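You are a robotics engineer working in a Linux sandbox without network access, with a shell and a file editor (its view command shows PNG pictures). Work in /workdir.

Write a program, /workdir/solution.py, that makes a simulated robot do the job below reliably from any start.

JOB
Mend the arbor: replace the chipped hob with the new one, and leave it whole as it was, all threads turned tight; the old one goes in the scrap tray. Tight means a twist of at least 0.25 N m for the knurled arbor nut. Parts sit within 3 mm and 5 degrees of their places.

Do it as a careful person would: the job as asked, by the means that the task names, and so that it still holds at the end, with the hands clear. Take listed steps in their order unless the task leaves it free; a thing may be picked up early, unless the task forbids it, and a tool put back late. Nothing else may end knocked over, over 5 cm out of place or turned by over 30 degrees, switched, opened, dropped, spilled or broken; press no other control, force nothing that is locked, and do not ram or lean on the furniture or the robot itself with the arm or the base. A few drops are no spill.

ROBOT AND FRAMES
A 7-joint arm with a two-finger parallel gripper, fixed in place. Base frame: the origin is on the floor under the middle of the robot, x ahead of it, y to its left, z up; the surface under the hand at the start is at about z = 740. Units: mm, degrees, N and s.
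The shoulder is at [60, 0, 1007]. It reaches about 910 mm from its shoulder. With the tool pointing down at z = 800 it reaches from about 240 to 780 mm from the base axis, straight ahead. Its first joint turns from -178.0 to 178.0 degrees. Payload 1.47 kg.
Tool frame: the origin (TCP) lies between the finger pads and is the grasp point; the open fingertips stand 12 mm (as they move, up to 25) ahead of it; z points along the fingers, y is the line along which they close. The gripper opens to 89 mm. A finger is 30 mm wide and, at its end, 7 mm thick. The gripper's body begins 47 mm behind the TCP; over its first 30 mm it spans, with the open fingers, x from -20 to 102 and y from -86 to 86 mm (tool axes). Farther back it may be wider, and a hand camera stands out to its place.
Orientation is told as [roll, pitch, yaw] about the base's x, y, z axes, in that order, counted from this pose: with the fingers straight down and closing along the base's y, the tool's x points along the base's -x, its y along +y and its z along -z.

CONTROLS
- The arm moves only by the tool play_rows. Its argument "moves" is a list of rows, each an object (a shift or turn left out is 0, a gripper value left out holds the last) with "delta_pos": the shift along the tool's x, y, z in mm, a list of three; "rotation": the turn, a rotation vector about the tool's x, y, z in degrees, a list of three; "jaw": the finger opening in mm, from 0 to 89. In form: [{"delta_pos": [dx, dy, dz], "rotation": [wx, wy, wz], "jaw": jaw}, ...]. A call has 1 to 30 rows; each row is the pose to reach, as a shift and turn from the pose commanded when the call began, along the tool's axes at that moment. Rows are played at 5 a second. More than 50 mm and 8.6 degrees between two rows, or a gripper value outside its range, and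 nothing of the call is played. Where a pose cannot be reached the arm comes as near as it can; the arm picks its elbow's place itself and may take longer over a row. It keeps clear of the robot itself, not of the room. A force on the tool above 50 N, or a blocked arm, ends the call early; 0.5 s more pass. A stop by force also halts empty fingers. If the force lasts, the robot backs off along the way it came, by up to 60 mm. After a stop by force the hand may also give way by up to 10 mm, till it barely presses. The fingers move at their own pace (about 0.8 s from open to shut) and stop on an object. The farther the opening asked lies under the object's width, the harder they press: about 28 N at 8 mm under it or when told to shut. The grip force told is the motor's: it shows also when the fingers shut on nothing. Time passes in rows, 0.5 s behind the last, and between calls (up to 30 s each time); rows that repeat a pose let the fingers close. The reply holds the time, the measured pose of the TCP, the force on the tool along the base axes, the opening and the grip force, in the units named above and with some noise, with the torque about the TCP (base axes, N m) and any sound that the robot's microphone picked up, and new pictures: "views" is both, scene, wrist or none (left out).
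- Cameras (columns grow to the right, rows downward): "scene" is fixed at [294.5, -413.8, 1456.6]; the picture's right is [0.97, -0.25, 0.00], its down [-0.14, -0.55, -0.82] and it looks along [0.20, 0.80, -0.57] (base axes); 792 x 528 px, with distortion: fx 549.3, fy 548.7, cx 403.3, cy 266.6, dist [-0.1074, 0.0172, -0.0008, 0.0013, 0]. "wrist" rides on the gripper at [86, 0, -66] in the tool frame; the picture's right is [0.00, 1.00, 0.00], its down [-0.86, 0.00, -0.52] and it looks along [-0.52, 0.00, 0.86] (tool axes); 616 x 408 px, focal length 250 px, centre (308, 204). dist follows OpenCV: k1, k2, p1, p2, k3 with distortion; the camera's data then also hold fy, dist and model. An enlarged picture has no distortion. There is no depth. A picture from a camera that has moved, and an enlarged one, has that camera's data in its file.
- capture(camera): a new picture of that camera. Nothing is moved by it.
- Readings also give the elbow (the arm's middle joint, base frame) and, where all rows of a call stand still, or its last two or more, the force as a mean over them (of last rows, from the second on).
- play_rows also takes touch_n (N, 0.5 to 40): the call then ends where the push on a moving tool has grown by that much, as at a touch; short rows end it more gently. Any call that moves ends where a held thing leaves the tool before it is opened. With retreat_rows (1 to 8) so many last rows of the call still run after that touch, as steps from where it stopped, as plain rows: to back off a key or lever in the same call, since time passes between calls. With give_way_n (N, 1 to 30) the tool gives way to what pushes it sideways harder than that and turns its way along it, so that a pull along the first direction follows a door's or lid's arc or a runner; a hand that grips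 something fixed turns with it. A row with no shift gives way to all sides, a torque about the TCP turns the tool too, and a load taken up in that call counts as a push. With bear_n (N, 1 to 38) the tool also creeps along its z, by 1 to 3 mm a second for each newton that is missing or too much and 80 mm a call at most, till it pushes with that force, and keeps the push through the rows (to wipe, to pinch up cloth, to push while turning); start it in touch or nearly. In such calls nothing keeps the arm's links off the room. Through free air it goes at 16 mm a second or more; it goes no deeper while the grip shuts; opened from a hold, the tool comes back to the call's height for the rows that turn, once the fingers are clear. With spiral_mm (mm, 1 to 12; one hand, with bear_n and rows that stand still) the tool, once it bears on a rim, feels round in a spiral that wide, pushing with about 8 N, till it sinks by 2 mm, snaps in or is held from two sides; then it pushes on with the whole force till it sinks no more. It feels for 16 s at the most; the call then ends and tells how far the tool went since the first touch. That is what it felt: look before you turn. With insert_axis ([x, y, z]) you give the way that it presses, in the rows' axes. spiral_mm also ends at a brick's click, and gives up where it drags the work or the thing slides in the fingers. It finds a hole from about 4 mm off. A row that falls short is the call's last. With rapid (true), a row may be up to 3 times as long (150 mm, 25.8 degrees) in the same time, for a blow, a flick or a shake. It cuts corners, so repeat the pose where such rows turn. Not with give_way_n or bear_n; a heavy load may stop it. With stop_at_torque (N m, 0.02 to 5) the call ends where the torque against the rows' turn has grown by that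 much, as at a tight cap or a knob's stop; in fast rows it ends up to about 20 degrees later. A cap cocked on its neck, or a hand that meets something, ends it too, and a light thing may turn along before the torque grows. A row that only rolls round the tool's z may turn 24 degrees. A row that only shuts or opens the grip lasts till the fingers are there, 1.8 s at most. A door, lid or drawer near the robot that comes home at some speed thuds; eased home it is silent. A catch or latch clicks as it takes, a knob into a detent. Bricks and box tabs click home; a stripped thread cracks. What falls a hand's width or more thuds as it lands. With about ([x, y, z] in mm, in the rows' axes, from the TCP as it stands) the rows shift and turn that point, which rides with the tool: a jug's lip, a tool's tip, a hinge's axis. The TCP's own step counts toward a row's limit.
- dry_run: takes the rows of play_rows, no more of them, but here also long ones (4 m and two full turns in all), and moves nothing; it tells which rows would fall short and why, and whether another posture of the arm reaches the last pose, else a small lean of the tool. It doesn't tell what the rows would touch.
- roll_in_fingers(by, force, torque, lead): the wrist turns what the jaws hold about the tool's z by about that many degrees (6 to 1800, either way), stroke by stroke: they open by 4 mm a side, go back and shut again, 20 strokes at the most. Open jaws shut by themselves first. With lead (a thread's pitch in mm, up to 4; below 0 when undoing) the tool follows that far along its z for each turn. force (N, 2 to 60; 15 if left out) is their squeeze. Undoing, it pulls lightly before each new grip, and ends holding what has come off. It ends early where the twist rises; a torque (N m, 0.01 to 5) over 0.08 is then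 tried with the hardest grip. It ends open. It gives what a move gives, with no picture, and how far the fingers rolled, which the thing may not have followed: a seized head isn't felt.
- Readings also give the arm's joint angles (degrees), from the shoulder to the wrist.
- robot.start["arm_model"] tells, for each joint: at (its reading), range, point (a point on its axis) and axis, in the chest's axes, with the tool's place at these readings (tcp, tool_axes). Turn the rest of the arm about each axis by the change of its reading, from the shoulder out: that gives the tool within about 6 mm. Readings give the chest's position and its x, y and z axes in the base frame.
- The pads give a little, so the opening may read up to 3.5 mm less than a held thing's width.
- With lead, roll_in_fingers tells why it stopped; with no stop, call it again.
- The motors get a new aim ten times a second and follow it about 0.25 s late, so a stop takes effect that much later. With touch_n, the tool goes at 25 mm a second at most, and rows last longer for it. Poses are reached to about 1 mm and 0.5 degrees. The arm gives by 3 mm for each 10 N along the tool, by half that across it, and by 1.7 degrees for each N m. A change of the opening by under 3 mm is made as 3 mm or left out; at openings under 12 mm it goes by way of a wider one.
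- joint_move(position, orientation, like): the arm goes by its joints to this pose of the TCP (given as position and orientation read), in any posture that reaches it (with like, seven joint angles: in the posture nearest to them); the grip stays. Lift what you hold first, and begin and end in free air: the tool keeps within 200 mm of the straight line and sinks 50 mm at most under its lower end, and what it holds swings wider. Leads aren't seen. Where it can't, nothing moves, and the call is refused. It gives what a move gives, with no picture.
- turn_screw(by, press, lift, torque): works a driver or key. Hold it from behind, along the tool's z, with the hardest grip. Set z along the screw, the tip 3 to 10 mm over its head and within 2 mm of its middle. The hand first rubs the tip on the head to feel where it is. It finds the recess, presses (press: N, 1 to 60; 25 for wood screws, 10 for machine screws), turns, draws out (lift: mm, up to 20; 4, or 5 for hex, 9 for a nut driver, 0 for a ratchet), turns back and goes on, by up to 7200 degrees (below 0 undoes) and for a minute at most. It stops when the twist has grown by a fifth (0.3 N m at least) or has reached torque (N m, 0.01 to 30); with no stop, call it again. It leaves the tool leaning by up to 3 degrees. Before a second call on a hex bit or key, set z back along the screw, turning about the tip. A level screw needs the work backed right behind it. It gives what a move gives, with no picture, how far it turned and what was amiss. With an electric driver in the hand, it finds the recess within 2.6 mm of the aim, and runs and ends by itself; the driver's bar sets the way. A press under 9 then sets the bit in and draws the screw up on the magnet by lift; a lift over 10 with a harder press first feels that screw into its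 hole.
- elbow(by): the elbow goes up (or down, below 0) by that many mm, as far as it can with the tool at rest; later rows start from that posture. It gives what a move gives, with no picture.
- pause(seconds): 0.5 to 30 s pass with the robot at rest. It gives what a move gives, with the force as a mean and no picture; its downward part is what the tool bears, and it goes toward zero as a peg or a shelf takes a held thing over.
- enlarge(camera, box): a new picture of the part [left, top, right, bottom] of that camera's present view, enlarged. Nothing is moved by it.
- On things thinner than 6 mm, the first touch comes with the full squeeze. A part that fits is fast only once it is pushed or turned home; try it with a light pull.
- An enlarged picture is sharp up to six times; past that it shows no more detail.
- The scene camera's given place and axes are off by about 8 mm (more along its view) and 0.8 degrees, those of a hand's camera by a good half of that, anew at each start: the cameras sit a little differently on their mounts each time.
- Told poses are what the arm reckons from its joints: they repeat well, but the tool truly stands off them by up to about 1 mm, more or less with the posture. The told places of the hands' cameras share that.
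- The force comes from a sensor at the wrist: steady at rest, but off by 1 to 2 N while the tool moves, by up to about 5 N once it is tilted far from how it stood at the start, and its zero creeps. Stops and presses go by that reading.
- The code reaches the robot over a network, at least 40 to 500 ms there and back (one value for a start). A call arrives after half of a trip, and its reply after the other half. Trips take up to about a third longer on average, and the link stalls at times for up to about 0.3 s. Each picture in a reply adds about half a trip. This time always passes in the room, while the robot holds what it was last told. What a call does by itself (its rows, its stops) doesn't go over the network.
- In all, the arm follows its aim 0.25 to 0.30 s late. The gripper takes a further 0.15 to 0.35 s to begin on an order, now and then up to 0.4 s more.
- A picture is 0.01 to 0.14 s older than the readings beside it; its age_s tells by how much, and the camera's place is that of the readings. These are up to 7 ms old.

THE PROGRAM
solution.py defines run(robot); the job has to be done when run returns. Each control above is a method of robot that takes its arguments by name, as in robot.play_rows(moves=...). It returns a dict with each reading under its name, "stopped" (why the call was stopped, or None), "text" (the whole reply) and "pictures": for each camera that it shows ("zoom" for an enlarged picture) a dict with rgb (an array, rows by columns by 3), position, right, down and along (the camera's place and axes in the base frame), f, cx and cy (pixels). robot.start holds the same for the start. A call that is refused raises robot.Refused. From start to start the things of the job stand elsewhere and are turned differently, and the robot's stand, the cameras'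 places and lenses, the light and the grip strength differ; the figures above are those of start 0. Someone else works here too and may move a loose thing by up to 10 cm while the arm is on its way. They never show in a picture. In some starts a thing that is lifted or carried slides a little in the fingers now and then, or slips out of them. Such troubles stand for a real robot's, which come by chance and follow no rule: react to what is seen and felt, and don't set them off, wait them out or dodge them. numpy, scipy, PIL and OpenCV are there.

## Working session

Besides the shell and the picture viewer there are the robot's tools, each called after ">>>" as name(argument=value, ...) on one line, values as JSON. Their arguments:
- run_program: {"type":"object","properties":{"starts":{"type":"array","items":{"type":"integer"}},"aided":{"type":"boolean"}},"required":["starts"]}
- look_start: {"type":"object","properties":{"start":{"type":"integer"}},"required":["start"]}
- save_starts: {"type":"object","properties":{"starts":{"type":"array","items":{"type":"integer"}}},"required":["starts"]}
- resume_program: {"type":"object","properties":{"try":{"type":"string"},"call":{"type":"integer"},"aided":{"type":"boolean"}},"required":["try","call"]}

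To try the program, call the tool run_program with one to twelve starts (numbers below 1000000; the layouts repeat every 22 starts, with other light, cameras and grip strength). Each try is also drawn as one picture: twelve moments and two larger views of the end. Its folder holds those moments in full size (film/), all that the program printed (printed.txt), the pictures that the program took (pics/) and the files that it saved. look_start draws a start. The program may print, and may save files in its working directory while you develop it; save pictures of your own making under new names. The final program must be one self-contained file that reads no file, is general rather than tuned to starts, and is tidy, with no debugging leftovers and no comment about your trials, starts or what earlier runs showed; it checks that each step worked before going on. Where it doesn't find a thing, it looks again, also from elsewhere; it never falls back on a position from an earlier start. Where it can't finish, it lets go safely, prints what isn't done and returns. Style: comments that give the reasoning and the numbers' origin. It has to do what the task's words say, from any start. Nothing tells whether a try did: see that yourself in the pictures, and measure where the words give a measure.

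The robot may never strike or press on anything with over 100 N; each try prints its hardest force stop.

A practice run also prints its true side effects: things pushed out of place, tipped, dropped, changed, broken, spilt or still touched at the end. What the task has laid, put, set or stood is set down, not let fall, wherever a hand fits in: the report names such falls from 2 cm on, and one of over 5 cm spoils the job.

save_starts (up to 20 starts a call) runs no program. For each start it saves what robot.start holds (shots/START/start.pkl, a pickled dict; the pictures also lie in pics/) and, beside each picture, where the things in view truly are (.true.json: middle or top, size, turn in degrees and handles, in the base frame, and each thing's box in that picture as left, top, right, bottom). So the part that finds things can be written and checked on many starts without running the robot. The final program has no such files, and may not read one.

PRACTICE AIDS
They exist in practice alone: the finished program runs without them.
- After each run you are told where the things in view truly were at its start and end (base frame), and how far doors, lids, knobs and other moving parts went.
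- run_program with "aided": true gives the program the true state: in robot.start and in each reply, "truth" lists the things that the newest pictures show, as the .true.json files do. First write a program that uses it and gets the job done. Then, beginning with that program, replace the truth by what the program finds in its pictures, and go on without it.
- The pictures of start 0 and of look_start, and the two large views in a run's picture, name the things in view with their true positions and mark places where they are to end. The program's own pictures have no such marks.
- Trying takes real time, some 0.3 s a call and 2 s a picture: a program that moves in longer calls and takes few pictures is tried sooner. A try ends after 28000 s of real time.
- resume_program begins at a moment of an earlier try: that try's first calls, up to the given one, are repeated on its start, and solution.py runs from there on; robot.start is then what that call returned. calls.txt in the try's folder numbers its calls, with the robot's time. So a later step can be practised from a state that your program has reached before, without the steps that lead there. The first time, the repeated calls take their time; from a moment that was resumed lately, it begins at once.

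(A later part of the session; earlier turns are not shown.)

```bash
cd /workdir; cat src/c_colour.py src/d_arm.py
```

```text
# ---------------------------------------------------------------- colours on the bench

CELL = 4.0
CELLS = np.stack(np.meshgrid(np.arange(-300, 1100, CELL), np.arange(-1000, 1000, CELL), [0.0], indexing="ij"), -1)[:, :, 0]


def tints(picture):
    """Logarithms of red and of blue over green, which don't depend on the brightness.

    They are counted from those of the green bench top, to cancel the light's cast."""
    smooth = cv2.GaussianBlur(picture.log, (0, 0), 0.8)
    tint = smooth[..., [0, 2]] - smooth[..., [1]]
    bench = (tint[..., 0] < -0.08) & (tint[..., 1] < 0) & (smooth.mean(2) > 3.5)
    return np.moveaxis(tint - (np.median(tint[bench], 0) if bench.sum() > 500 else 0), 2, 0)


def colour_map(picture, colour, z):
    """Which cells of the level plane at height z show that colour."""
    red, blue = tints(picture)
    green = (np.abs(red) < 0.14) & (np.abs(blue) < 0.15)
    mask = {"green": green,
            "not green": ~green,
            "blue": (blue > 0.27) & (red < 0.15),
            "red": (red > 0.75) & (blue > -0.1),
            "gold": (red > 0.3) & (blue < -0.36)}[colour] & (picture.log.mean(2) > 3.2)
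    return picture.sample(mask.astype(np.float32), CELLS + z * UP) > 0.5


def disc(diameter):
    return cv2.getStructuringElement(cv2.MORPH_ELLIPSE, (int(diameter / CELL) | 1,) * 2)


def room_map(mask):
    """For each cell, how far it is to the nearest one outside the mask; specks don't count."""
    mask = cv2.morphologyEx(mask.astype(np.uint8), cv2.MORPH_CLOSE, disc(12))
    return cv2.distanceTransform(mask, cv2.DIST_L2, 5) * CELL


def map_values(values, points):
    index = np.clip(np.rint((points - CELLS[0, 0])[..., :2] / CELL).astype(int), 0, np.array(values.shape) - 1)
    return values[index[..., 0], index[..., 1]]


@dataclass
class Blob:
    centre: np.ndarray       # of the smallest rectangle round it
    short: float
    long: float
    area: float
    on_bench: float          # share of green in its surroundings


def blobs(picture, colour, z):
    """Patches of a colour, taken to lie at height z."""
    mask = cv2.morphologyEx(colour_map(picture, colour, z).astype(np.uint8), cv2.MORPH_CLOSE, disc(12))
    mask = cv2.morphologyEx(mask, cv2.MORPH_OPEN, disc(12))
    green = colour_map(picture, "green", z)
    count, labels = cv2.connectedComponents(mask)
    found = []
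    for label in range(1, count):
        patch = (labels == label).astype(np.uint8)
        centre, sides, _ = cv2.minAreaRect(CELLS[patch > 0][:, :2].astype(np.float32))
        around = cv2.dilate(patch, disc(80)) > cv2.dilate(patch, disc(24))
        found.append(Blob(at_height(centre, z), min(sides) + CELL, max(sides) + CELL, patch.sum() * CELL ** 2,
                          green[around].mean() if around.any() else 0))
    return found


def arbor_candidates(picture):
    """Places that look like the arbor's foot plate, the likeliest first.

    The leaflet's blue drawing lies on white, and blue furniture beyond the bench."""
    found = [b for b in blobs(picture, "blue", BASE_TOP)
             if 5000 < b.area and b.long < 300 and b.on_bench > 0.3 and 300 < norm(b.centre[:2]) < 900]
    return [b.centre for b in sorted(found, key=lambda b: -b.area * b.on_bench)]


def tray_candidates(picture):
    """Places that look like the whole of the tray; a part of it would give a wrong middle."""
    found = [b for b in blobs(picture, "red", TRAY_RIM) if 115 < b.short and b.long < 200 and b.area > 12000]
    return [b.centre for b in sorted(found, key=lambda b: -b.area)]


# ---------------------------------------------------------------- the arm

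SHOULDER = np.array([60.0, 0.0, 1007.0])
PADS = np.array([0.0, 0.0, 5.0])        # middle of the pads in the tool frame
STRETCH = 638.0                         # by the arm model, the wrist gets 649 from the shoulder
SAFE = SHAFT_TOP + 56                   # with the TCP this high, hand and load clear the arbor


def bearing(point):
    return azimuth(point - SHOULDER)


def distance(point):
    return norm((point - SHOULDER) * FLAT)


def wrist(hand):
    """Where the forearm ends: 247 behind the TCP and 76 to the side of the shoulder."""
    along = hand.axes[:, 2]
    flange = hand.p - 247 * along
    outward = np.cross(np.cross(along, flange - SHOULDER), along)
    return flange - 76 * outward / norm(outward)


def overreach(hand):
    """How far the pose has to be drawn in before the arm reaches it with ease."""
    end = wrist(hand)
    return max(0.0, distance(end) - np.sqrt(max(STRETCH ** 2 - (end[2] - SHOULDER[2]) ** 2, 0)))


def drawn_in(hand):
    return hand.shifted(-overreach(hand) * heading(bearing(hand.p)))


def to_polar(hand):
    """Bearing, distance, height, the fingers' swing from the vertical (two numbers), and spin.

    Moving these evenly takes the hand round the robot, not through it, and since the spin
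    is nearly the last joint's angle with its sign reversed, that joint stays in its range."""
    axes = yaw(-bearing(hand.p)) @ hand.axes
    normal = np.cross(-UP, axes[:, 2])
    swing = normal / max(norm(normal), 1e-9) * np.degrees(np.arctan2(norm(normal), -axes[2, 2]))
    spin = azimuth(turn(-swing) @ axes[:, 0])
    return np.array([bearing(hand.p), distance(hand.p), hand.p[2], swing[0], swing[1], spin])


def from_polar(v):
    return Pose(at_height(SHOULDER + v[1] * heading(v[0]), v[2]), yaw(v[0]) @ turn([v[3], v[4], 0]) @ hand_axes(v[5]))


class Arm:
    """The robot's controls in terms of poses, and what the fingers hold."""

    def __init__(self, robot):
        self.robot = robot
        self.read(robot.start)
        self.aim = self.pose             # the commanded pose, from which rows are counted
        self.rest = self.force, self.torque
        self.wide = Picture(robot.start["pictures"]["wrist"])
        self.lens = self.pose.inverse() @ self.wide.told
        self.mount = Pose([0, 0, 0])
        self.part = None
        self.held = None                 # that part's pose in the tool frame

    def read(self, reply):
        self.pose = Pose(reply["position"],
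                         Rotation.from_euler("xyz", reply["orientation"], degrees=True).as_matrix() @ TOOL_DOWN)
        self.force = np.array(reply.get("mean force", reply["force"]))
        self.torque = np.array(reply["wrist_torque"])
        self.opening = reply["opening"]
        self.joints = reply["joint angles"]
        self.elbow = np.array(reply["elbow"])
        return reply.get("stopped")

    def play(self, rows, **options):
        """Play rows of (shift in base axes, turn in tool axes, opening or None).

        Returns whether a stop that the options ask for has ended the call."""
        moves = [{"delta_pos": (shift @ self.aim.axes).tolist(), "rotation": [float(angle) for angle in vector],
                  **({} if jaw is None else {"jaw": float(jaw)})} for shift, vector, jaw in rows]
        stop = self.read(self.robot.play_rows(moves=moves, **options))
        wanted = bool(stop) and "asked" in stop
        if not stop:
            self.aim = Pose(self.aim.p + rows[-1][0], self.aim.axes @ turn(rows[-1][1]))
        elif wanted and "touch_n" in options:       # the aim stays on the rows' line, here upright
            self.aim = self.aim.at(self.pose.p[2])
        else:
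            self.aim = self.pose
        self.check_load()
        if stop and not wanted:
            raise Mishap(f"the arm was stopped ({stop})")
        return wanted

    def check_load(self):
        # The pads give by 3.5 at most; empty jaws go on to 10 under the part's width.
        if self.part and self.opening < self.part.width - 5.5:
            self.part = None
            raise Mishap("it slipped out of the fingers")

    def path(self, start, goal, step):
        """Poses from start to goal, within the rows' limits of 50 mm and 8.6 degrees."""
        a, b = to_polar(start), to_polar(goal)
        a[5] = wrap(a[5] + self.joints[6]) - self.joints[6]
        if abs(wrap(b[5] - a[5])) < 30:
            b[5] = a[5] + wrap(b[5] - a[5])
        change = np.abs(b - a)
        length = norm([np.radians(change[0]) * max(a[1], b[1]), change[1], change[2]])
        angle = np.hypot(abs(b[0] + b[5] - a[0] - a[5]), norm(change[3:5])) + change[0] * max(norm(a[3:5]), norm(b[3:5])) / 57
        count = int(max(length / step, angle / 7.7)) + 1
        return [from_polar(a + (b - a) * i / count) for i in range(1, count + 1)]

    def follow(self, poses, **options):
        # Twenty rows turn by under 180 degrees, so that their rotation vectors don't wrap.
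        for i in range(0, len(poses), 20):
            rows = [(pose.p - self.aim.p, turn_vector(self.aim.axes.T @ pose.axes), None) for pose in poses[i:i + 20]]
            if self.play(rows, **options):
                return True
        return False

    def move(self, goal):
        """A short, slow move, with one more row to come to rest."""
        self.follow(self.path(self.aim, goal, 15) + [goal])

    def fly(self, goal):
        """A quick move through free air, drawn in wherever the arm is too short for it."""
        # An elbow that hangs to one side makes the first joint whirl towards its limit
        # when the upper arm passes through the vertical.
        if abs(np.cross(heading(bearing(wrist(self.pose))), self.elbow - SHOULDER)[2]) > 25:
            self.read(self.robot.elbow(by=300))
        poses = [drawn_in(pose) for pose in self.path(self.aim, goal, 38)]
        self.follow(poses + poses[-1:])
        error = self.pose.p - self.aim.p, turn_vector(self.pose.axes @ self.aim.axes.T)
        if norm(error[0]) > 5 or norm(error[1]) > 3:
            self.aim = self.pose
            raise Mishap("the arm fell short")
        # The commanded pose is never told, so the reckoned one is kept near the readings.
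        self.aim = self.aim.turned(0.3 * error[1], self.aim.p).shifted(0.3 * error[0])

    def settle(self, goal):
        """Go to a pose close by, and take out most of the millimetre that the arm misses it by."""
        self.move(goal)
        if norm(goal.p - self.pose.p) > 0.6:
            self.move(self.aim.shifted(0.7 * (goal.p - self.pose.p)))
        self.rest = self.force, self.torque

    def feel(self, z, force):
        """Go straight up or down with the TCP to height z. False if something holds it before.

        The reading is off by up to 2 N in motion, so only a repeated stop counts."""
        load = self.force
        while True:
            before = self.pose.p[2]
            if not self.follow(self.path(self.aim, self.aim.at(z), 5), touch_n=force):
                return True
            if abs(self.pose.p[2] - before) < 1.5 or norm(self.force - load) > 2 * force:
                return False

    def ease(self):
        """Give way to side forces and torques, by about the arm's own compliance."""
        force, torque = self.force - self.rest[0], self.torque - self.rest[1]
        self.move(self.aim.turned(1.7 * torque, self.aim.p).shifted(0.25 * force * FLAT))

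    def roll(self, angle, rise=0.0, step=24, first=None, last=None, **options):
        """Turn about the fingers, clockwise from above. The jaws may be set before and after."""
        count = max(int(np.ceil(abs(angle) / step)), 1)
        rows = [(UP * rise * i / count, UP * angle * i / count, None) for i in range(1, count + 1)]
        if first is not None:
            rows.insert(0, (0 * UP, 0 * UP, first))
        if last is not None:
            rows.append((UP * rise, UP * angle, last))
        return self.play(rows, **options)

    def straighten(self):
        """Bring the arm, high over the bench, into its plain posture with no joint rolled."""
        direction = bearing(self.aim.p)
        goal = from_polar([direction, 480, 1080, 0, 0, 0])
        if self.aim.p[2] < 1070:
            self.follow([drawn_in(pose) for pose in self.path(self.aim, self.aim.at(1080), 38)])
        angles = Rotation.from_matrix(goal.axes @ TOOL_DOWN).as_euler("xyz", degrees=True)
        try:
            stop = self.read(self.robot.joint_move(position=goal.p.tolist(), orientation=angles.tolist(),
                                                   like=[float(direction), 0, 0, 100, 0, 80, 0]))
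        except self.robot.Refused:
            return self.fly(goal)
        self.aim = self.pose if stop else goal
        self.check_load()

    def set_jaws(self, opening):
        self.play([(0 * UP, 0 * UP, opening)])

    def close_on(self, part):
        # The jaws press hardest when asked for 8 or more under the width.
        self.set_jaws(part.width - 10)
        if abs(self.opening - part.width) > 4:
            raise Mishap("the fingers missed it")

    def grasp(self, part, pose):
        self.close_on(part)
        self.part, self.held = part, self.pose.inverse() @ pose
        self.held.p[1] = 0               # the jaws centre it

    def release(self):
        part, self.part = self.part, None
        self.set_jaws(part.width + 20)

    @property
    def load(self):
        return self.pose @ self.held

    @property
    def underside(self):
        return (self.load @ [0, 0, -self.part.height])[2]

    def capture(self):
        return Picture(self.robot.capture(camera="wrist")["pictures"]["wrist"], self.mount)

    def zoom(self, point, radius):
        """An enlarged picture of a ball of that radius."""
        local = (self.pose @ self.lens @ self.mount).inverse() @ point
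        middle = np.clip(self.wide.centre + self.wide.focal * local[:2] / local[2], 0, self.wide.size)
        half = self.wide.focal * radius / local[2] * self.wide.size / self.wide.size[1]
        box = np.r_[np.maximum(middle - half, 0), np.minimum(middle + half, self.wide.size)]
        return Picture(self.robot.enlarge(camera="wrist", box=[int(edge) for edge in box])["pictures"]["zoom"], self.mount)

    def measure_load(self):
        """See how the part sits in the fingers by now."""
        expected = self.load
        picture = self.zoom(expected @ [0, 0, -self.part.height / 4], 40)
        pose, share = fit_in_fingers(picture, self.part, self.pose, expected)
        if share < 0.4:
            return                       # no clear sight: the guarded moves have to tell
        # The camera is good to 1 mm and 1 degree here, no better than an undisturbed grip.
        if norm(turn_vector(pose.axes @ expected.axes.T)) < 2:
            pose = Pose(pose.p, expected.axes)
        if norm(pose.p - expected.p) < 1.2:
            pose = pose.shifted((expected.p - pose.p) / 2)
        if self.part.keyed:
            turned, score = find_notch([picture], KEYWAY, pose, within=25)
            if score > 0.35:
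                pose = turned
        self.held = self.pose.inverse() @ pose
```

```bash
cd /workdir; cat src/e_scout.py
```

```text
# ---------------------------------------------------------------- looking, and finding the way

# With an upright hand, straight down is at the very edge of the picture. This tilt brings
# it near the middle and keeps the fingers and their load out of the line of sight.
LOOK_TILT = 20.0

# Balls (x, y, z, radius in the tool frame) that cover fingers, palm, camera and flange.
HAND = np.array([[0, -45, 0, 18], [0, 45, 0, 18], [0, -60, -28, 24], [0, 60, -28, 24],
                 [0, -60, -62, 28], [0, 0, -70, 30], [0, 60, -62, 28], [86, 0, -66, 26], [50, 0, -95, 25],
                 [-30, 0, -102, 28], [0, 0, -120, 45], [0, 0, -170, 45], [0, 0, -230, 50]], float)

UPRIGHT = [np.eye(3)]
LEANING = [turn(heading(side) * lean) for lean in (12, 24, 34) for side in np.linspace(0, 360, lean // 2, endpoint=False)]


def body(hand):
    """Centres and radii of balls that cover the hand and the forearm at its lowest."""
    end = wrist(hand)
    forearm = end + np.outer([0, 0.15, 0.3, 0.45], SHOULDER - end)
    return np.vstack([hand @ HAND[:, :3], forearm]), np.r_[HAND[:, 3], [60] * len(forearm)]


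class Scout:
    """Finds things with the hand camera, and knows where there is room."""

    def __init__(self, arm):
        self.arm = arm
        self.arbor = None                # pose of the shaft's end, x to the key
        self.key_known = False
        self.left_at = {}                # for each part, where its top was last
        self.bare = np.zeros(CELLS.shape[:2], bool)         # cells seen to be plain bench
        self.headroom = None             # distance to anything that may be taller than the tray
        self.spots = {}                  # for each part, its parking place

    def on_shaft(self, point):
        return norm((point - self.arbor.p) * FLAT) < 25 and point[2] > OLD_HOB.seat

    def gap(self, hand):
        """Least distance of hand and forearm from the arbor, the one tall thing in reach."""
        if self.arbor is None:
            return np.inf
        centres, radii = body(hand)
        beside = np.maximum(norm((centres - self.arbor.p) * FLAT) - 30, 0)
        over = np.maximum(centres[:, 2] - NUT.seat - NUT.height, 0)
        return (np.hypot(beside, over) - radii).min()

    def awkwardness(self, hand):
        """A cost that is 0 for an upright hand, camera outward, in easy reach and with room."""
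        *_, swing_x, swing_y, spin = to_polar(hand)
        centres, radii = body(hand)
        low = centres[:, 2] - radii < CLUTTER - 5
        crowding = np.maximum(radii - map_values(self.headroom, centres), 0)[low].sum()
        forbidden = overreach(hand) + max(0, abs(spin) - 150)
        if not self.on_shaft(hand.p):
            forbidden += max(0, 20 - self.gap(hand))
        return (spin / 60) ** 2 + (swing_x ** 2 + swing_y ** 2) / 15 ** 2 + crowding / 40 + 2 * forbidden

    def travel(self, goal):
        """Go up, across and down. Only short hops that keep off the arbor stay low."""
        arm = self.arm

        def raised(pose, floor):
            return pose.at(max(pose.p[2], floor))

        floor = CLUTTER + 40
        hop = arm.path(raised(arm.aim, floor), raised(goal, floor), 20)
        if norm((goal.p - arm.aim.p) * FLAT) > 150 or min(map(self.gap, hop)) < 20:
            floor = SAFE
        if arm.aim.p[2] < floor - 5:
            arm.fly(raised(arm.aim, floor))
        if floor == SAFE and abs(arm.joints[2]) > 100:
            arm.straighten()
        if goal.p[2] < floor - 5:
            arm.fly(raised(goal, floor))
        arm.fly(goal)

    def look_from(self, eye, spin=0.0, tilt=LOOK_TILT):
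        """Take the camera to that point, or as far over it as the arbor makes necessary."""
        eye = eye + max(0, 350 - distance(eye)) * heading(bearing(eye))     # the arm can't fold tighter
        axes = hand_axes(bearing(eye) + spin, tilt)
        hand = Pose(eye - axes @ self.arm.lens.p, axes)
        while self.gap(hand) < 20:
            hand = hand.shifted(10 * UP)
        self.travel(hand)

    def overviews(self, near):
        """Wide pictures: first from over that place, then from elsewhere."""
        for aside, nearer in ((0, 60), (0, 200), (-25, 0), (25, 0), (-55, 60), (55, 60)):
            direction = np.clip(bearing(near) + aside, -100, 100)
            self.look_from(at_height(SHOULDER + np.clip(distance(near) - nearer, 460, 720) * heading(direction), TABLE + 450))
            yield self.arm.capture()

    # ------------------------------------------------------------ the first look round

    def survey(self):
        """Find the arbor, calibrate the camera on it, and map the bare bench."""
        hints = [place for camera in ("wrist", "scene")
                 for place in arbor_candidates(Picture(self.arm.robot.start["pictures"][camera]))]
        self.arm.straighten()
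        pictures = [self.arm.wide]
        for picture in self.overviews(hints[0] if hints else self.arm.pose.p):
            pictures.append(picture)
            if any(self.calibrate(place) for place in arbor_candidates(picture)):
                break
        else:
            raise Failure("the arbor was not found")
        self.look_from(at_height(SHOULDER + 470 * heading(bearing(self.arbor.p)), TABLE + 450))
        pictures.append(self.arm.capture())
        # Each picture shows things smeared away from its camera; together they show their feet.
        self.bare = np.any([colour_map(picture, "green", TABLE) for picture in pictures], 0)
        self.headroom = room_map(self.bare | np.any([colour_map(p, "red", TRAY_FLOOR) for p in pictures], 0))
        for part in (NUT, *SPACERS, OLD_HOB):
            self.left_at[part] = at_height(self.arbor.p, part.seat + part.height)
        self.spot_for(NEW_HOB)           # it needs the most room, so it chooses first

    def calibrate(self, place):
        """Find the nut's top from five sides, and from that how the camera sits on the hand.

        The told camera pose is off by several mm, while the bores leave only tenths."""
        top, spread, sightings = at_height(place, NUT.seat + NUT.height), 40, []
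        for spin, tilt, aside, height in ((0, 20, 0, 150), (70, 20, 0, 125), (-70, 20, 0, 125), (0, 0, 70, 110), (0, 45, 0, 150)):
            self.look_from(top + aside * heading(bearing(top)) + height * UP, spin, tilt)
            picture = self.arm.zoom(top, 22 + spread)
            places = top + grid(span(spread, 0.7), span(spread, 0.7), span(9, 3))
            pose, _ = best_match([picture], face_rims(NUT), UPRIGHT, places, 0.5)
            pose, share = refine([picture], lambda eye: visible_rims(NUT, eye, loose=False), pose, [3, 3, 6] + [0.01] * 3)
            if share < 0.4:
                return False
            sightings.append((picture.told, picture.camera.inverse() @ pose.p))
            top, spread = at_height(pose.p, top[2]), 16

        def misfits(x):
            """In units of 0.3 mm. Depth, which shows only in the size, counts a quarter."""
            mount, rows = Pose(x[:3], turn(x[3:6])), []
            for told, seen in sightings:
                error, sight = (told @ mount).inverse() @ at_height(x[6:], top[2]) - seen, seen / norm(seen)
                rows.append((error - 0.75 * (error @ sight) * sight) / 0.3)
            return np.concatenate(rows + [x[:3] / 5, x[3:6] / 0.4])         # the told tolerances

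        fit = least_squares(misfits, np.r_[np.zeros(6), top[:2]])
        if np.abs(fit.fun).max() > 4:    # a wrong match, or the arbor was moved meanwhile
            return False
        self.arm.mount = Pose(fit.x[:3], turn(fit.x[3:6]))
        self.arbor = Pose(at_height(fit.x[6:], SHAFT_TOP), yaw(bearing(top) + 180))
        return True

    # ------------------------------------------------------------ parking places

    def spot_for(self, part):
        """A place on bare bench near the arbor. It is kept for the part from then on."""
        if part not in self.spots:
            room, reach = room_map(self.bare), distance(CELLS)
            outward = (CELLS - SHOULDER) * FLAT / np.maximum(reach, 1)[..., None]
            arbor = (self.arbor.p - SHOULDER) * FLAT
            away = norm((CELLS - self.arbor.p) * FLAT)
            # Behind the arbor, the forearm would have to pass over it.
            passing = np.where(outward @ arbor < reach, np.abs(np.cross(outward, arbor)[..., 2]), away)
            lacks = [(75 if part.teeth else 60) - room, 185 - away, 150 - passing, reach - 600, (450 if part.teeth else 370) - reach]
            if part.teeth:               # the tilted hand lies low over the bench on the near side
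                lacks.append(70 - map_values(room, CELLS - 75 * outward))
            cost = np.where(room > 42, away + 10 * np.maximum(lacks, 0).sum(0), np.inf)
            best = np.unravel_index(cost.argmin(), cost.shape)
            if not np.isfinite(cost[best]):
                raise Failure("there is no room on the bench")
            self.spots[part] = CELLS[best] + TABLE * UP
            self.bare &= norm(CELLS - CELLS[best] + (40 * outward[best] if part.teeth else 0)) > (70 if part.teeth else 25)
        return self.spots[part]

    def clear_spot_for(self, part):
        """The part's parking place, once a look has shown that nothing was put there since."""
        for _ in range(4):
            spot = self.spot_for(part)
            self.look_from(at_height(spot - 30 * heading(bearing(spot)), SAFE + 95))
            if map_values(room_map(colour_map(self.arm.capture(), "green", TABLE)), spot) > 36:
                return spot
            del self.spots[part]
        raise Failure("there is no room on the bench")

    def find_tray(self):
        for picture in self.overviews(self.left_at.get("tray", self.arbor.p)):
            for place in tray_candidates(picture):
                self.left_at["tray"] = place
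                return place
        raise Failure("the scrap tray was not found")

    # ------------------------------------------------------------ the arbor and the parts

    def arbor_guesses(self):
        yield self.arbor.p, 12
        for picture in self.overviews(self.arbor.p):
            for place in arbor_candidates(picture):
                yield at_height(place, SHAFT_TOP), 40

    def locate_arbor(self):
        """Measure the shaft's end and the key anew."""
        if self.on_shaft(self.left_at[MEDIUM_RING]):        # it hides the key but shows a keyway
            mark = notch(11.6, 14.3, 3.1, MEDIUM_RING.seat + MEDIUM_RING.height - SHAFT_TOP)
        else:
            mark = KEY
        for guess, spread in self.arbor_guesses():
            for side in (0, 90, -90, 180):                  # the key shows only from its own side
                self.look_from(guess + 30 * self.arbor.axes @ heading(side) + 145 * UP)
                picture = self.arm.zoom(guess - 20 * UP, 22 + spread)
                places = guess + grid(span(spread, 0.6), span(spread, 0.6), [0])
                pose, _ = best_match([picture], SHAFT_END, [self.arbor.axes], places, 0.4)
                pose, share = refine([picture], lambda eye: SHAFT_END, pose, [2, 2] + [0.01] * 4)
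                if share < 0.5:
                    break
                self.key_known &= norm(pose.p - self.arbor.p) < 3
                turned, score = find_notch([picture], mark, pose, 8 if self.key_known else 180)
                self.arbor_is_at(turned if score > 0.35 else pose)
                self.key_known |= score > 0.35
                if self.key_known:
                    return
                guess, spread = pose.p, 12
        raise Failure("the arbor's shaft and key were not found")

    def arbor_is_at(self, pose):
        for part, place in self.left_at.items():
            if self.on_shaft(place):
                self.left_at[part] = at_height(pose.p, place[2])
        self.arbor = Pose(at_height(pose.p, SHAFT_TOP), yaw(azimuth(pose.axes[:, 0])))

    def on_arbor(self, part):
        """Pose of the part if it is the topmost on the shaft. Its height shows from the side."""
        self.locate_arbor()
        seat = self.arbor.at(part.seat + part.height)
        places = seat.p + np.outer(np.arange(-5, SHAFT_TOP - part.seat + 1, 0.4), UP)
        bore, rim = 0, 0
        for side in (90, -90):           # opposite sides, so that an error in x or y cancels
            towards = heading(bearing(seat.p) + side)
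            self.look_from(self.arbor.p + 115 * towards + 125 * UP)
            picture = self.arm.zoom(places.mean(0), 28 + 0.25 * (SHAFT_TOP - part.seat))
            # The shaft hides the far side of the bore, and a bit of the rim.
            bore += picture.match(arc(part.bore, towards, 78), np.eye(3), places, 0.3) / 2
            rim += picture.match(arc(part.face - CHAMFER / 2, towards, 125), np.eye(3), places, 0.3) / 2
        scores = np.maximum(bore, 0) ** 0.25 * np.maximum(rim, 0) ** 0.75
        if scores.max() < 0.19:
            return None
        top = places[scores.argmax()]
        return seat if top[2] < seat.p[2] + 3 else seat.at(top[2])

    def inspect(self, part, guess, spread):
        """Pose of a part whose top is near the guess, from two sides; None if it isn't there."""
        loose = guess[2] < NUT.seat
        across = heading(bearing(guess) + 90)
        pictures = []
        for side in (-40, 40):
            self.look_from(at_height(guess + side * across, max(guess[2] + 145, TABLE + 195)))
            pictures.append(self.arm.zoom(guess, part.width / 2 + spread))
        for orientations in (UPRIGHT, LEANING):
            places = guess + grid(span(spread, 0.8), span(spread, 0.8), span(6, 6))
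            pose, _ = best_match(pictures[:1], face_rims(part), orientations, places, 0.6)
            # The first picture gives a line of sight, the second the place along it.
            sight = (pose.p - pictures[0].camera.p) / norm(pose.p - pictures[0].camera.p)
            places = pose.p + grid(span(16, 0.8), span(0.8, 0.4), span(0.8, 0.4)) @ [sight, across, np.cross(UP, across)]
            pose, _ = best_match(pictures, face_rims(part), orientations, places, 0.4)
            pose, share = refine(pictures, lambda eye: visible_rims(part, eye, loose), pose, [2, 2, 3, 4, 4, 0.01])
            if share > 0.5:
                break
        else:
            return None
        if pose.lean < 4:                # within what two close views can tell
            pose = Pose(pose.p)
        if part.keyed:
            pose, score = find_notch(pictures, KEYWAY, pose)
            if score < 0.3:
                return None
        return pose

    def guesses(self, part):
        """Where to look for a part's top, and how far around: the likeliest place first."""
        if part in self.left_at:
            yield self.left_at[part], 12
        near = self.left_at.get(part, self.arbor.p)
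        for picture in self.overviews(near):
            others = [place for other, place in self.left_at.items() if other is not part] + [self.arbor.p]
            found = [b for b in blobs(picture, "gold" if part is NEW_HOB else "not green", TABLE + 0.8 * part.height)
                     if 0.45 * part.width < b.short and b.long < 2 * part.width and 250 < distance(b.centre) < 820
                     and b.on_bench > 0.1 and min(norm((b.centre - place) * FLAT) for place in others) > 35]
            for blob in sorted(found, key=lambda b: abs(b.short - part.width) + 0.05 * norm((b.centre - near) * FLAT))[:3]:
                yield at_height(blob.centre, TABLE + part.height + 6), 28
            if part is NUT:              # it may have been moved along with the arbor
                for place in arbor_candidates(picture):
                    yield at_height(place, NUT.seat + NUT.height + 3), 40

    def find(self, part):
        """Pose of the part, on the shaft or on the bench."""
        pose = None
        if part.keyed and part in self.left_at and self.on_shaft(self.left_at[part]):
            pose = self.on_arbor(part)
            if pose is None:
                self.left_at[part] = at_height(self.arbor.p, TABLE + part.height)
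        for guess, spread in self.guesses(part) if pose is None else ():
            pose = self.inspect(part, guess, spread)
            if pose is not None:
                break
        if pose is None:
            raise Failure(f"the {part.name} was not found")
        if part is NUT and pose.p[2] > SHAFT_TOP:
            self.arbor_is_at(Pose(pose.p, self.arbor.axes))
        self.left_at[part] = pose.p
        return pose
```

```bash
cd /workdir; cat src/f_job.py; cat dev/shim.py dev/build.sh dev/sm.sh dev/rp.py
```

```text
# ---------------------------------------------------------------- the job

NUT_START = NUT.seat + 7     # height of the nut's underside where the thread begins to bite
STROKE = 320.0               # what the last joint, with its range of 350, turns in one go
TIGHT = 0.42                 # N m: well over the 0.25 asked, even with the sensor's 0.05 of noise


def grip_on(part, direction, tilt):
    """The hand's pose in the part's frame. A tilted pad dips with its corner, 16 off its middle."""
    axes = hand_axes(direction, tilt)
    hold = part.hold + (0 if part.teeth else 16 * abs(np.sin(np.radians(tilt))))
    return Pose((hold - part.height) * UP - axes @ PADS, axes)


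class Job:
    def __init__(self, robot):
        self.arm = Arm(robot)
        self.scout = Scout(self.arm)
        self.tightened = False
        self.steps = [(self.remove, part) for part in (NUT, *SPACERS, OLD_HOB)]
        self.steps += [(self.refit, part) for part in (NEW_HOB, *SPACERS[::-1], NUT)]

    def mend(self):
        """Each step looks where its part is and takes it a stage on, till it reports success."""
        self.scout.survey()
        while self.steps:
            step, part = self.steps[0]
            for _ in range(8):
                try:
                    if step(part):
                        break
                except Mishap as mishap:
                    print(f"{part.name}: {mishap}; looking again")
                    self.free_hand(part)
            else:
                raise Failure(f"the {part.name} would not go where it belongs")
            del self.steps[0]
        self.arm.straighten()

    def free_hand(self, part):
        """After a mishap: let go of the part where it is safe, and get the hand up and clear."""
        arm, scout = self.arm, self.scout
        if arm.part and scout.on_shaft(arm.load.p) and arm.underside < SHAFT_TOP - 2:
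            self.let_go()
        elif arm.part:
            self.park()
        else:
            if arm.opening < part.width - 5:                # it has fallen somewhere under the hand
                scout.left_at[part] = arm.pose.p if scout.on_shaft(arm.pose.p) else at_height(arm.pose.p, TABLE + part.height)
            arm.set_jaws(part.width + 20)
        arm.straighten()

    # ------------------------------------------------------------ taking and setting down

    def best_grip(self, part, poses, tilts):
        """The grip that suits all these poses of the part best, and its cost.

        A hob has flats for the pads only across opposite teeth, which begin at its keyway."""
        tips = np.array([[x, y * (part.width / 2 + 18), 22] for x in (-15, 15) for y in (-1, 1)])

        def cost(grip):
            hands = [pose @ grip for pose in poses]
            digging = max(0, TABLE + 1 - (hands[0] @ tips)[:, 2].min())
            return sum(map(self.scout.awkwardness, hands)) + 2 * digging

        step = 360 // part.teeth if part.teeth else 8
        grip = min((grip_on(part, direction, tilt) for direction in range(0, 360, step) for tilt in tilts), key=cost)
        return grip, cost(grip)

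    def reach(self, part, pose, grip):
        """Come down round the part with open fingers."""
        arm, hand = self.arm, pose @ grip
        over = hand.at(SHAFT_TOP + 38 if self.scout.on_shaft(pose.p) else CLUTTER + 25)
        arm.set_jaws(part.width + 22)
        self.scout.travel(over)
        arm.settle(over)
        if not arm.feel(hand.p[2], 3):
            raise Mishap("something is in the fingers' way")
        arm.settle(hand)

    def pick(self, part, pose, grip):
        self.reach(part, pose, grip)
        self.arm.grasp(part, pose)
        self.arm.fly(self.arm.aim.at(CLUTTER + 45))
        self.arm.measure_load()

    def hand_for(self, pose):
        return pose @ self.arm.held.inverse()

    def easiest(self, top):
        """The held part upright with its top at that point, turned as suits the hand best."""
        return min((Pose(top, yaw(angle)) for angle in range(0, 360, 6)),
                   key=lambda pose: self.scout.awkwardness(self.hand_for(pose)))

    def set_down(self, pose):
        arm, hand = self.arm, self.hand_for(pose)
        self.scout.travel(hand.shifted(45 * UP))            # well over the tray's rim
        touched = not arm.feel(hand.p[2] - 12, 2)
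        if not touched or arm.pose.p[2] > hand.p[2] + 18:
            raise Mishap("it met no level place to stand on")
        self.let_go()

    def let_go(self):
        arm = self.arm
        self.scout.left_at[arm.part] = arm.load.p
        clear = SHAFT_TOP + 36 if self.scout.on_shaft(arm.load.p) else arm.aim.p[2] + 45
        arm.release()
        arm.follow(arm.path(arm.aim, arm.aim.at(clear), 15))

    def park(self):
        part = self.arm.part
        self.set_down(self.easiest(self.scout.clear_spot_for(part) + part.height * UP))

    # ------------------------------------------------------------ along the shaft

    def over_shaft(self, part):
        return self.scout.arbor.at(SHAFT_TOP + 8 + part.height)

    def wriggle(self, sense):
        """Free a part that sticks on its way up (+1) or down (-1). True once it moves on."""
        arm = self.arm
        z, depth = arm.pose.p[2], arm.underside
        twist = np.sign(arm.torque[2] - arm.rest[1][2]) or 1
        arm.ease()
        still = np.zeros(3)
        shifts = [(size * heading(side), still) for size in (1.2, 2.4) for side in range(0, 360, int(108 / size))]
        turns = [(still, way * twist * angle * UP) for angle in range(2, 13, 2) for way in (1, -1)]
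        rocks = [(still, 0.8 * heading(side)) for side in range(0, 360, 90)]
        if sense < 0 and depth > KEY_TOP + 3:               # on the shaft's end or its shoulder
            trials, push = shifts + rocks, 4
        elif sense < 0 and depth > KEY_TOP - 4:             # on the key
            trials, push = turns + rocks, 4
        else:                                               # wedged
            trials, push = rocks + turns[:2], 7
        start, centre = arm.aim.at(z + sense * push), arm.load.p
        for shift, vector in [(still, still)] + trials:
            arm.move(start.turned(vector, centre).shifted(shift))
            if sense * (arm.pose.p[2] - z) > 2:
                return True
        arm.move(start.at(z))
        return False

    def slide(self, height, sense):
        """Take the held part along the shaft till its underside is at that height.

        The arbor isn't fixed and slides at about 10 N, so the part is coaxed, not forced."""
        arm = self.arm
        for _ in range(20):
            # Going up, the hand first takes over the part's weight, 4 N at most.
            arm.feel(arm.pose.p[2] + height - arm.underside + 3 * sense, 8 if sense > 0 else 5)
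            if sense * (height - arm.underside) < 1.3:
                return
            if not self.wriggle(sense):
                break
        if sense * (height - arm.underside) > 3:
            raise Mishap("it sticks on the shaft")

    def put_on(self, height):
        """Bring the held part over the shaft, keyway to key, and slide it down to that height."""
        arm, part = self.arm, self.arm.part
        self.scout.locate_arbor()
        pose = self.over_shaft(part)
        if not part.keyed:
            pose = self.easiest(pose.p)
        self.scout.travel(self.hand_for(pose).shifted(12 * UP))
        arm.measure_load()
        hand = self.hand_for(pose)
        if overreach(hand) > 8 or abs(to_polar(hand)[5]) > 150:
            raise Mishap("it sits badly in the fingers")
        arm.settle(hand)
        self.slide(height, -1)
        self.let_go()

    # ------------------------------------------------------------ the nut

    def regrip_nut(self, joint, z):
        """Open, wind the last joint to that angle, and grip again with the TCP at height z."""
        arm = self.arm
        arm.roll(joint - arm.joints[6], z - arm.aim.p[2], first=NUT.width + 12, last=NUT.width - 10)
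        if abs(arm.opening - NUT.width) > 4:
            raise Mishap("the fingers missed it")

    def nut_grip(self, pose):
        """The nut's pose without lean, and an upright grip on it."""
        return Pose(pose.p, yaw(bearing(pose.p))), grip_on(NUT, 0, 0)

    def unscrew(self, pose):
        arm = self.arm
        pose, grip = self.nut_grip(pose)
        self.reach(NUT, pose, grip)
        rise, free = PITCH * STROKE / 360, NUT_START + NUT.height
        for stroke in range(12):
            top = min(pose.p[2] + stroke * rise, free)
            self.regrip_nut(STROKE / 2, top + grip.p[2])
            arm.roll(-STROKE, rise)
            if top > free - 3.5:         # a light pull tells whether the thread still holds
                start, z = arm.aim, arm.pose.p[2]
                arm.move(start.shifted(4 * UP))
                if arm.pose.p[2] > z + 2.5:
                    return arm.grasp(NUT, arm.pose @ grip.inverse())
                arm.move(start)
        raise Mishap("it does not come off the thread")

    def screw_on(self, pose):
        arm = self.arm
        seated = NUT.seat + NUT.height
        pose, grip = self.nut_grip(pose)
        self.reach(NUT, pose, grip)
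        z, rise = seated + grip.p[2] + 3, PITCH * STROKE / 360
        for stroke in range(12):
            self.regrip_nut(-STROKE / 2, z)
            # The hand sinks a little faster than the thread, to make it bite. It slows down
            # near the seat, as the stop comes about a row late.
            slow = pose.p[2] - (stroke + 1) * rise < seated + 1.5
            if arm.roll(STROKE, -rise - 1.5, step=12 if slow else 24, stop_at_torque=0.15):
                break
        else:
            raise Mishap("the thread does not bite")
        self.regrip_nut(-STROKE / 2 + 100, z)
        for _ in range(30):
            arm.roll(3, step=1.5)
            if arm.torque[2] > TIGHT:
                break
        else:
            raise Mishap("it does not get tight")
        self.tightened = True
        arm.set_jaws(NUT.width + 20)
        self.scout.left_at[NUT] = at_height(pose.p, seated)
        arm.move(arm.aim.at(SHAFT_TOP + 36))

    # ------------------------------------------------------------ the steps

    def remove(self, part):
        """Take the part off the arbor, and park or scrap it."""
        arm, scout = self.arm, self.scout
        pose = scout.find(part)
        if not scout.on_shaft(pose.p):
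            self.pick(part, pose, self.best_grip(part, [pose], span(32, 4))[0])
        else:
            if part is NUT:
                self.unscrew(pose)
            else:
                self.take_on_shaft(part, pose)
            self.slide(SHAFT_TOP + 5, +1)
            arm.measure_load()
        if part is not OLD_HOB:
            self.park()
            return True
        self.set_down(self.easiest(at_height(scout.find_tray(), TRAY_FLOOR + part.height)))
        # The tray's shorter inner side leaves the hob 35 mm either way.
        return norm((scout.find_tray() - scout.left_at[part]) * FLAT) < 40

    def take_on_shaft(self, part, pose):
        tilts = [HOB_TILT] if part.teeth else range(0, 17, 4)
        self.reach(part, pose, self.best_grip(part, [self.over_shaft(part)], tilts)[0])
        self.arm.grasp(part, pose)
        self.arm.ease()

    def refit(self, part):
        """Take the part a stage on towards its seat. True once it is seen to sit there."""
        pose = self.scout.find(part)
        if not self.scout.on_shaft(pose.p):
            self.fetch(part, pose)
        elif pose.p[2] < part.seat + part.height + (1 if part.keyed else 2.8) and (part.keyed or self.tightened):
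            return True
        elif part is NUT:
            self.screw_on(pose)
        else:
            self.take_on_shaft(part, pose)
            self.slide(part.seat, -1)
            self.let_go()
        return False

    def fetch(self, part, pose):
        """Bring a part from the bench onto the shaft, or first to where a hob can be taken low."""
        scout, goal = self.scout, self.over_shaft(part)
        if part is NUT:
            goal = Pose(goal.p, yaw(bearing(goal.p) - bearing(pose.p)) @ pose.axes)
        grip, _ = self.best_grip(part, [pose, goal], [HOB_TILT] if part.teeth else range(0, 17, 4))
        if part.teeth:
            spot = scout.spot_for(part)
            spins = [abs(to_polar(place @ grip)[5]) for place in (pose, goal)]
            if norm((pose.p - spot) * FLAT) > 20 or pose.lean > 2 or max(spins) > 35:
                return self.stage(part, pose)
        self.pick(part, pose, grip)
        self.put_on(NUT_START if part is NUT else part.seat)

    def stage(self, part, pose):
        """Take a hob from above and stand it on its spot, turned as the low grip needs it."""
        scout, goal = self.scout, self.over_shaft(part)
        low, _ = self.best_grip(part, [goal], [HOB_TILT])

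        def staged(spot):
            return Pose(spot + part.height * UP, yaw(bearing(spot) - azimuth(low.axes[:, 0])))

        self.pick(part, pose, self.best_grip(part, [pose, staged(scout.spot_for(part))], span(32, 4))[0])
        self.set_down(staged(scout.clear_spot_for(part)))


def run(robot):
    job = Job(robot)
    try:
        job.mend()
        print("The arbor is whole again with the new hob, and the old one is in the scrap tray.")
    except (Failure, robot.Refused) as trouble:
        print(f"Stopped: {trouble}.")
        print("Not done:", ", ".join(f"{step.__name__} the {part.name}" for step, part in job.steps) or "clear the hand")
        try:
            job.free_hand(job.steps[0][1] if job.steps else NUT)
        except (Failure, robot.Refused) as trouble:
            print(f"The hand could not be cleared: {trouble}.")


# ======== development only: logging
import time as _t, traceback as _tb
np.set_printoptions(precision=1, suppress=True, linewidth=220)
_log = open("log.txt", "w"); _st = {"n": 0, "truth": {}, "pic": 0}
def L(*a): print(*a, file=_log, flush=True)
_N = {"nut": "knurled arbor nut", "medium ring": "medium spacing ring", "bush": "running bush", "long ring": "long spacing ring", "chipped hob": "chipped hob", "new hob": "hob"}
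class _R:
    def __init__(s, r): s._r = r; s.start = r.start; s.Refused = r.Refused; s._see(r.start)
    def _see(s, rep):
        for t in rep.get("truth") or []:
            if "centre" in t:
                old = _st["truth"].get(t["name"]); _st["truth"][t["name"]] = t
                if old and t["name"] in ("milling arbor", "scrap tray") and (norm(np.subtract(old["centre"], t["centre"])) > 1.5 or abs(wrap(old["yaw"] - t["yaw"])) > 1.5): L("!! MOVED", t["name"], old["centre"], old["yaw"], t["centre"], t["yaw"])
    def __getattr__(s, name):
        def call(**kw):
            rep = getattr(s._r, name)(**kw); _st["n"] += 1; s._see(rep)
            if name in ("play_rows", "joint_move", "elbow"):
                o = " ".join(f"{k[:5]}={v}" for k, v in kw.items() if k in ("touch_n", "stop_at_torque"))
                import sys
                f = sys._getframe(1); names = []
                while f and len(names) < 3:
                    if f.f_code.co_name not in ("play", "follow", "w", "<listcomp>", "<genexpr>"): names.append(f.f_code.co_name)
                    f = f.f_back
                stop = (rep["stopped"] or "").replace("the force on the tool changed by as much as was asked", "touch").split("; the commanded")[0].replace("stopped in row", "@")
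                L(f"  .{_st['n']} {name if name != 'play_rows' else ''}{'<'.join(names)} {o} p{np.array(rep['position'])} F{np.array(rep.get('mean force', rep['force']))} T{rep['wrist_torque']} {rep['opening']} j{[int(j) for j in rep['joint angles']]} t{rep['time']:.0f} {stop}")
                if "heard" in rep: L("!! heard", rep["heard"])
            else:
                _st["pic"] += 1; L(f"  .{_st['n']} {name} pic{_st['pic']}")
            return rep
        return call
def _cmp(part, pose):
    t = _st["truth"].get(_N[part.name])
    if pose is None or t is None: return f"truth {t and (t['centre'], t['yaw'], t['tilt'])}"
    return f"p{pose.p} lean {pose.lean:.1f} err{pose @ [0, 0, -part.height / 2] - t['centre']} yaw{wrap(azimuth(pose.axes[:, 0]) - t['yaw']):.1f} tilt {t['tilt']}"
def _wrap(owner, name, after=None, before=None):
    f = getattr(owner, name) if owner else globals()[name]
    def w(*a, **k):
        if before: before(*a, **k)
        r = f(*a, **k)
        if after: after(r, *a, **k)
        return r
    w.__name__ = name
    setattr(owner, name, w) if owner else globals().__setitem__(name, w)
for _n in ("best_match", "refine", "find_notch"):
    _wrap(None, _n, lambda r, *a, n=_n, **k: L(f"    {n} {r[0].p} lean{r[0].lean:.1f} yaw{azimuth(r[0].axes[:, 0]):.1f} {r[1]:.2f}"))
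_wrap(Scout, "calibrate", lambda r, s, p: L("* calibrate", r, s.arm.mount.p, turn_vector(s.arm.mount.axes), s.arbor and s.arbor.p, _st["truth"].get("milling arbor", {}).get("centre")))
_wrap(Scout, "inspect", lambda r, s, part, g, sp: L("* inspect", part.name, g, _cmp(part, r)))
_wrap(Scout, "on_arbor", lambda r, s, part: L("* on_arbor", part.name, _cmp(part, r)))
_wrap(Scout, "locate_arbor", lambda r, s: L("* arbor", s.arbor.p, round(azimuth(s.arbor.axes[:, 0]), 1), [(t["centre"], wrap(t["yaw"] - 90)) for n, t in _st["truth"].items() if n == "milling arbor"]))
_wrap(Scout, "find_tray", lambda r, s: L("* tray", r, _st["truth"].get("scrap tray", {}).get("centre")))
_wrap(Scout, "clear_spot_for", lambda r, s, part: L("* spot", part.name, r))
_wrap(Arm, "measure_load", lambda r, s: L("* load", s.part.name, "shift", s.held.p - _st["held"].p, "turn", turn_vector(s.held.axes @ _st["held"].axes.T), _cmp(s.part, s.load)), lambda s: _st.__setitem__("held", s.held))
_wrap(Job, "wriggle", lambda r, s, sense: L("* wriggle done", r, round(s.arm.underside, 1)), lambda s, sense: L("* wriggle", s.arm.part.name, sense, round(s.arm.underside, 1)))
_wrap(Job, "slide", lambda r, s, h, sense: L("* slid", s.arm.part.name, h, round(s.arm.underside, 1)))
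_wrap(Job, "best_grip", lambda r, s, part, poses, tilts: L("* grip", part.name, [to_polar(p @ r[0]) for p in poses], round(r[1], 1)))
for _n in ("remove", "refit", "free_hand"):
    _wrap(Job, _n, None, lambda s, part, n=_n: L("==", n, part.name, "call", _st["n"]))
_run = run
_print = print
def print(*a, **k):
    _print(*a, **k)
    if "file" not in k: _print("!!", *a, file=_log, flush=True)
def run(robot):
    t0 = _t.process_time()
    try: _run(_R(robot))
    except Exception:
        L(_tb.format_exc()); print(_tb.format_exc()[-600:])
    L("== end calls", _st["n"], "pics", _st["pic"], "cpu", round(_t.process_time() - t0))
#!/bin/bash
cd /workdir
cat src/[a-z]_*.py > solution.py
[ "$1" = final ] || cat dev/shim.py >> solution.py
python3 -c "import ast;ast.parse(open('solution.py').read())" && python3 -m pyflakes solution.py 2>/dev/null; wc -l solution.py
#!/bin/bash
# summary of a run's log: only the noteworthy lines
for d in "$@"; do echo "### $d"; grep -h '^!!\|^== end\|^\* wriggle\|Traceback\|Error' $d/log.txt | cut -c1-160 | head -n 30; done
"""helpers: pictures of a run by their number in log.txt"""
import glob, json, re, sys, numpy as np
from PIL import Image
def files(run):
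    return [f for f in sorted(glob.glob(f'/workdir/runs/{run}/pics/*.png')) if not f.split('/')[-1].startswith('000')]
def path(run, n): return files(run)[n-1]
def data(run, n):
    f = path(run, n); d = json.load(open(f[:-4] + '.json'))
    d['rgb'] = np.array(Image.open(f).convert('RGB')); return d
def mount(S, run):
    l = [l for l in open(f'/workdir/runs/{run}/log.txt') if l.startswith('* calibrate True')][0]
    v = re.findall(r'\[([^\]]*)\]', l)
    a = [np.array([float(x) for x in s.replace(',', ' ').split()]) for s in v[:2]]
    return S.Pose(a[0], S.turn(a[1]))
def pic(S, run, n): return S.Picture(data(run, n), mount(S, run))
def load():
    import types
    S = types.ModuleType('S'); sys.modules['S'] = S
    src = ''.join(open(f).read() for f in sorted(glob.glob('/workdir/src/[a-z]_*.py')))
    exec(compile(src, 'S', 'exec'), S.__dict__); return S
if __name__ == '__main__':
    print(' '.join(path(a.split(':')[0], int(a.split(':')[1])) for a in sys.argv[1:]))
```

```bash
cd /workdir; ls dev; ls runs | tail -40; cat dev/mont.py; python3 dev/mont.py /tmp/m1.png 2 800 $(python3 dev/rp.py 014_start11:35 014_start12:42 014_start1:56 013_start15:24); nproc; free -g | head -2
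```

```text
base.py
build.sh
e1.py
e2.py
e3.py
e4.py
e5.py
e6.py
mont.py
mounts.pkl
ov.py
pk.py
rp.py
shim.py
sm.sh
t1.py
t10.py
t2.py
t3.py
t4.py
t5.py
t6.py
t7.py
t8.py
t9.py
t_arb.py
t_round.py
v0.py
x1.py
003_start0
004_start0
005_start0
006_start0
007_start0
007_start1
008_start0
008_start1
008_start13
008_start2
008_start6
008_start8
009_start0
009_start15
009_start20
009_start6
010_start15
011_start15
012_start0
012_start15
012_start17
012_start6
013_start0
013_start15
013_start17
013_start3
013_start6
013_start9
014_start1
014_start10
014_start11
014_start12
014_start13
014_start14
014_start15
014_start2
014_start4
014_start5
014_start7
014_start8
import sys,glob
from PIL import Image,ImageDraw
out=sys.argv[1]; cols=int(sys.argv[2]); w=int(sys.argv[3]); fs=sys.argv[4:]
h=w*2//3
M=Image.new('RGB',(w*cols,h*((len(fs)+cols-1)//cols)))
for i,f in enumerate(fs):
    im=Image.open(f).convert('RGB'); s=min(w/im.width,h/im.height); im=im.resize((int(im.width*s),int(im.height*s)),Image.LANCZOS)
    ImageDraw.Draw(im).text((3,3),'/'.join(f.split('/')[-3:]),fill=(255,255,0))
    M.paste(im,((i%cols)*w,(i//cols)*h))
M.save(out)
2
               total        used        free      shared  buff/cache   available
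Mem:               3           0           3           0           0           3
```

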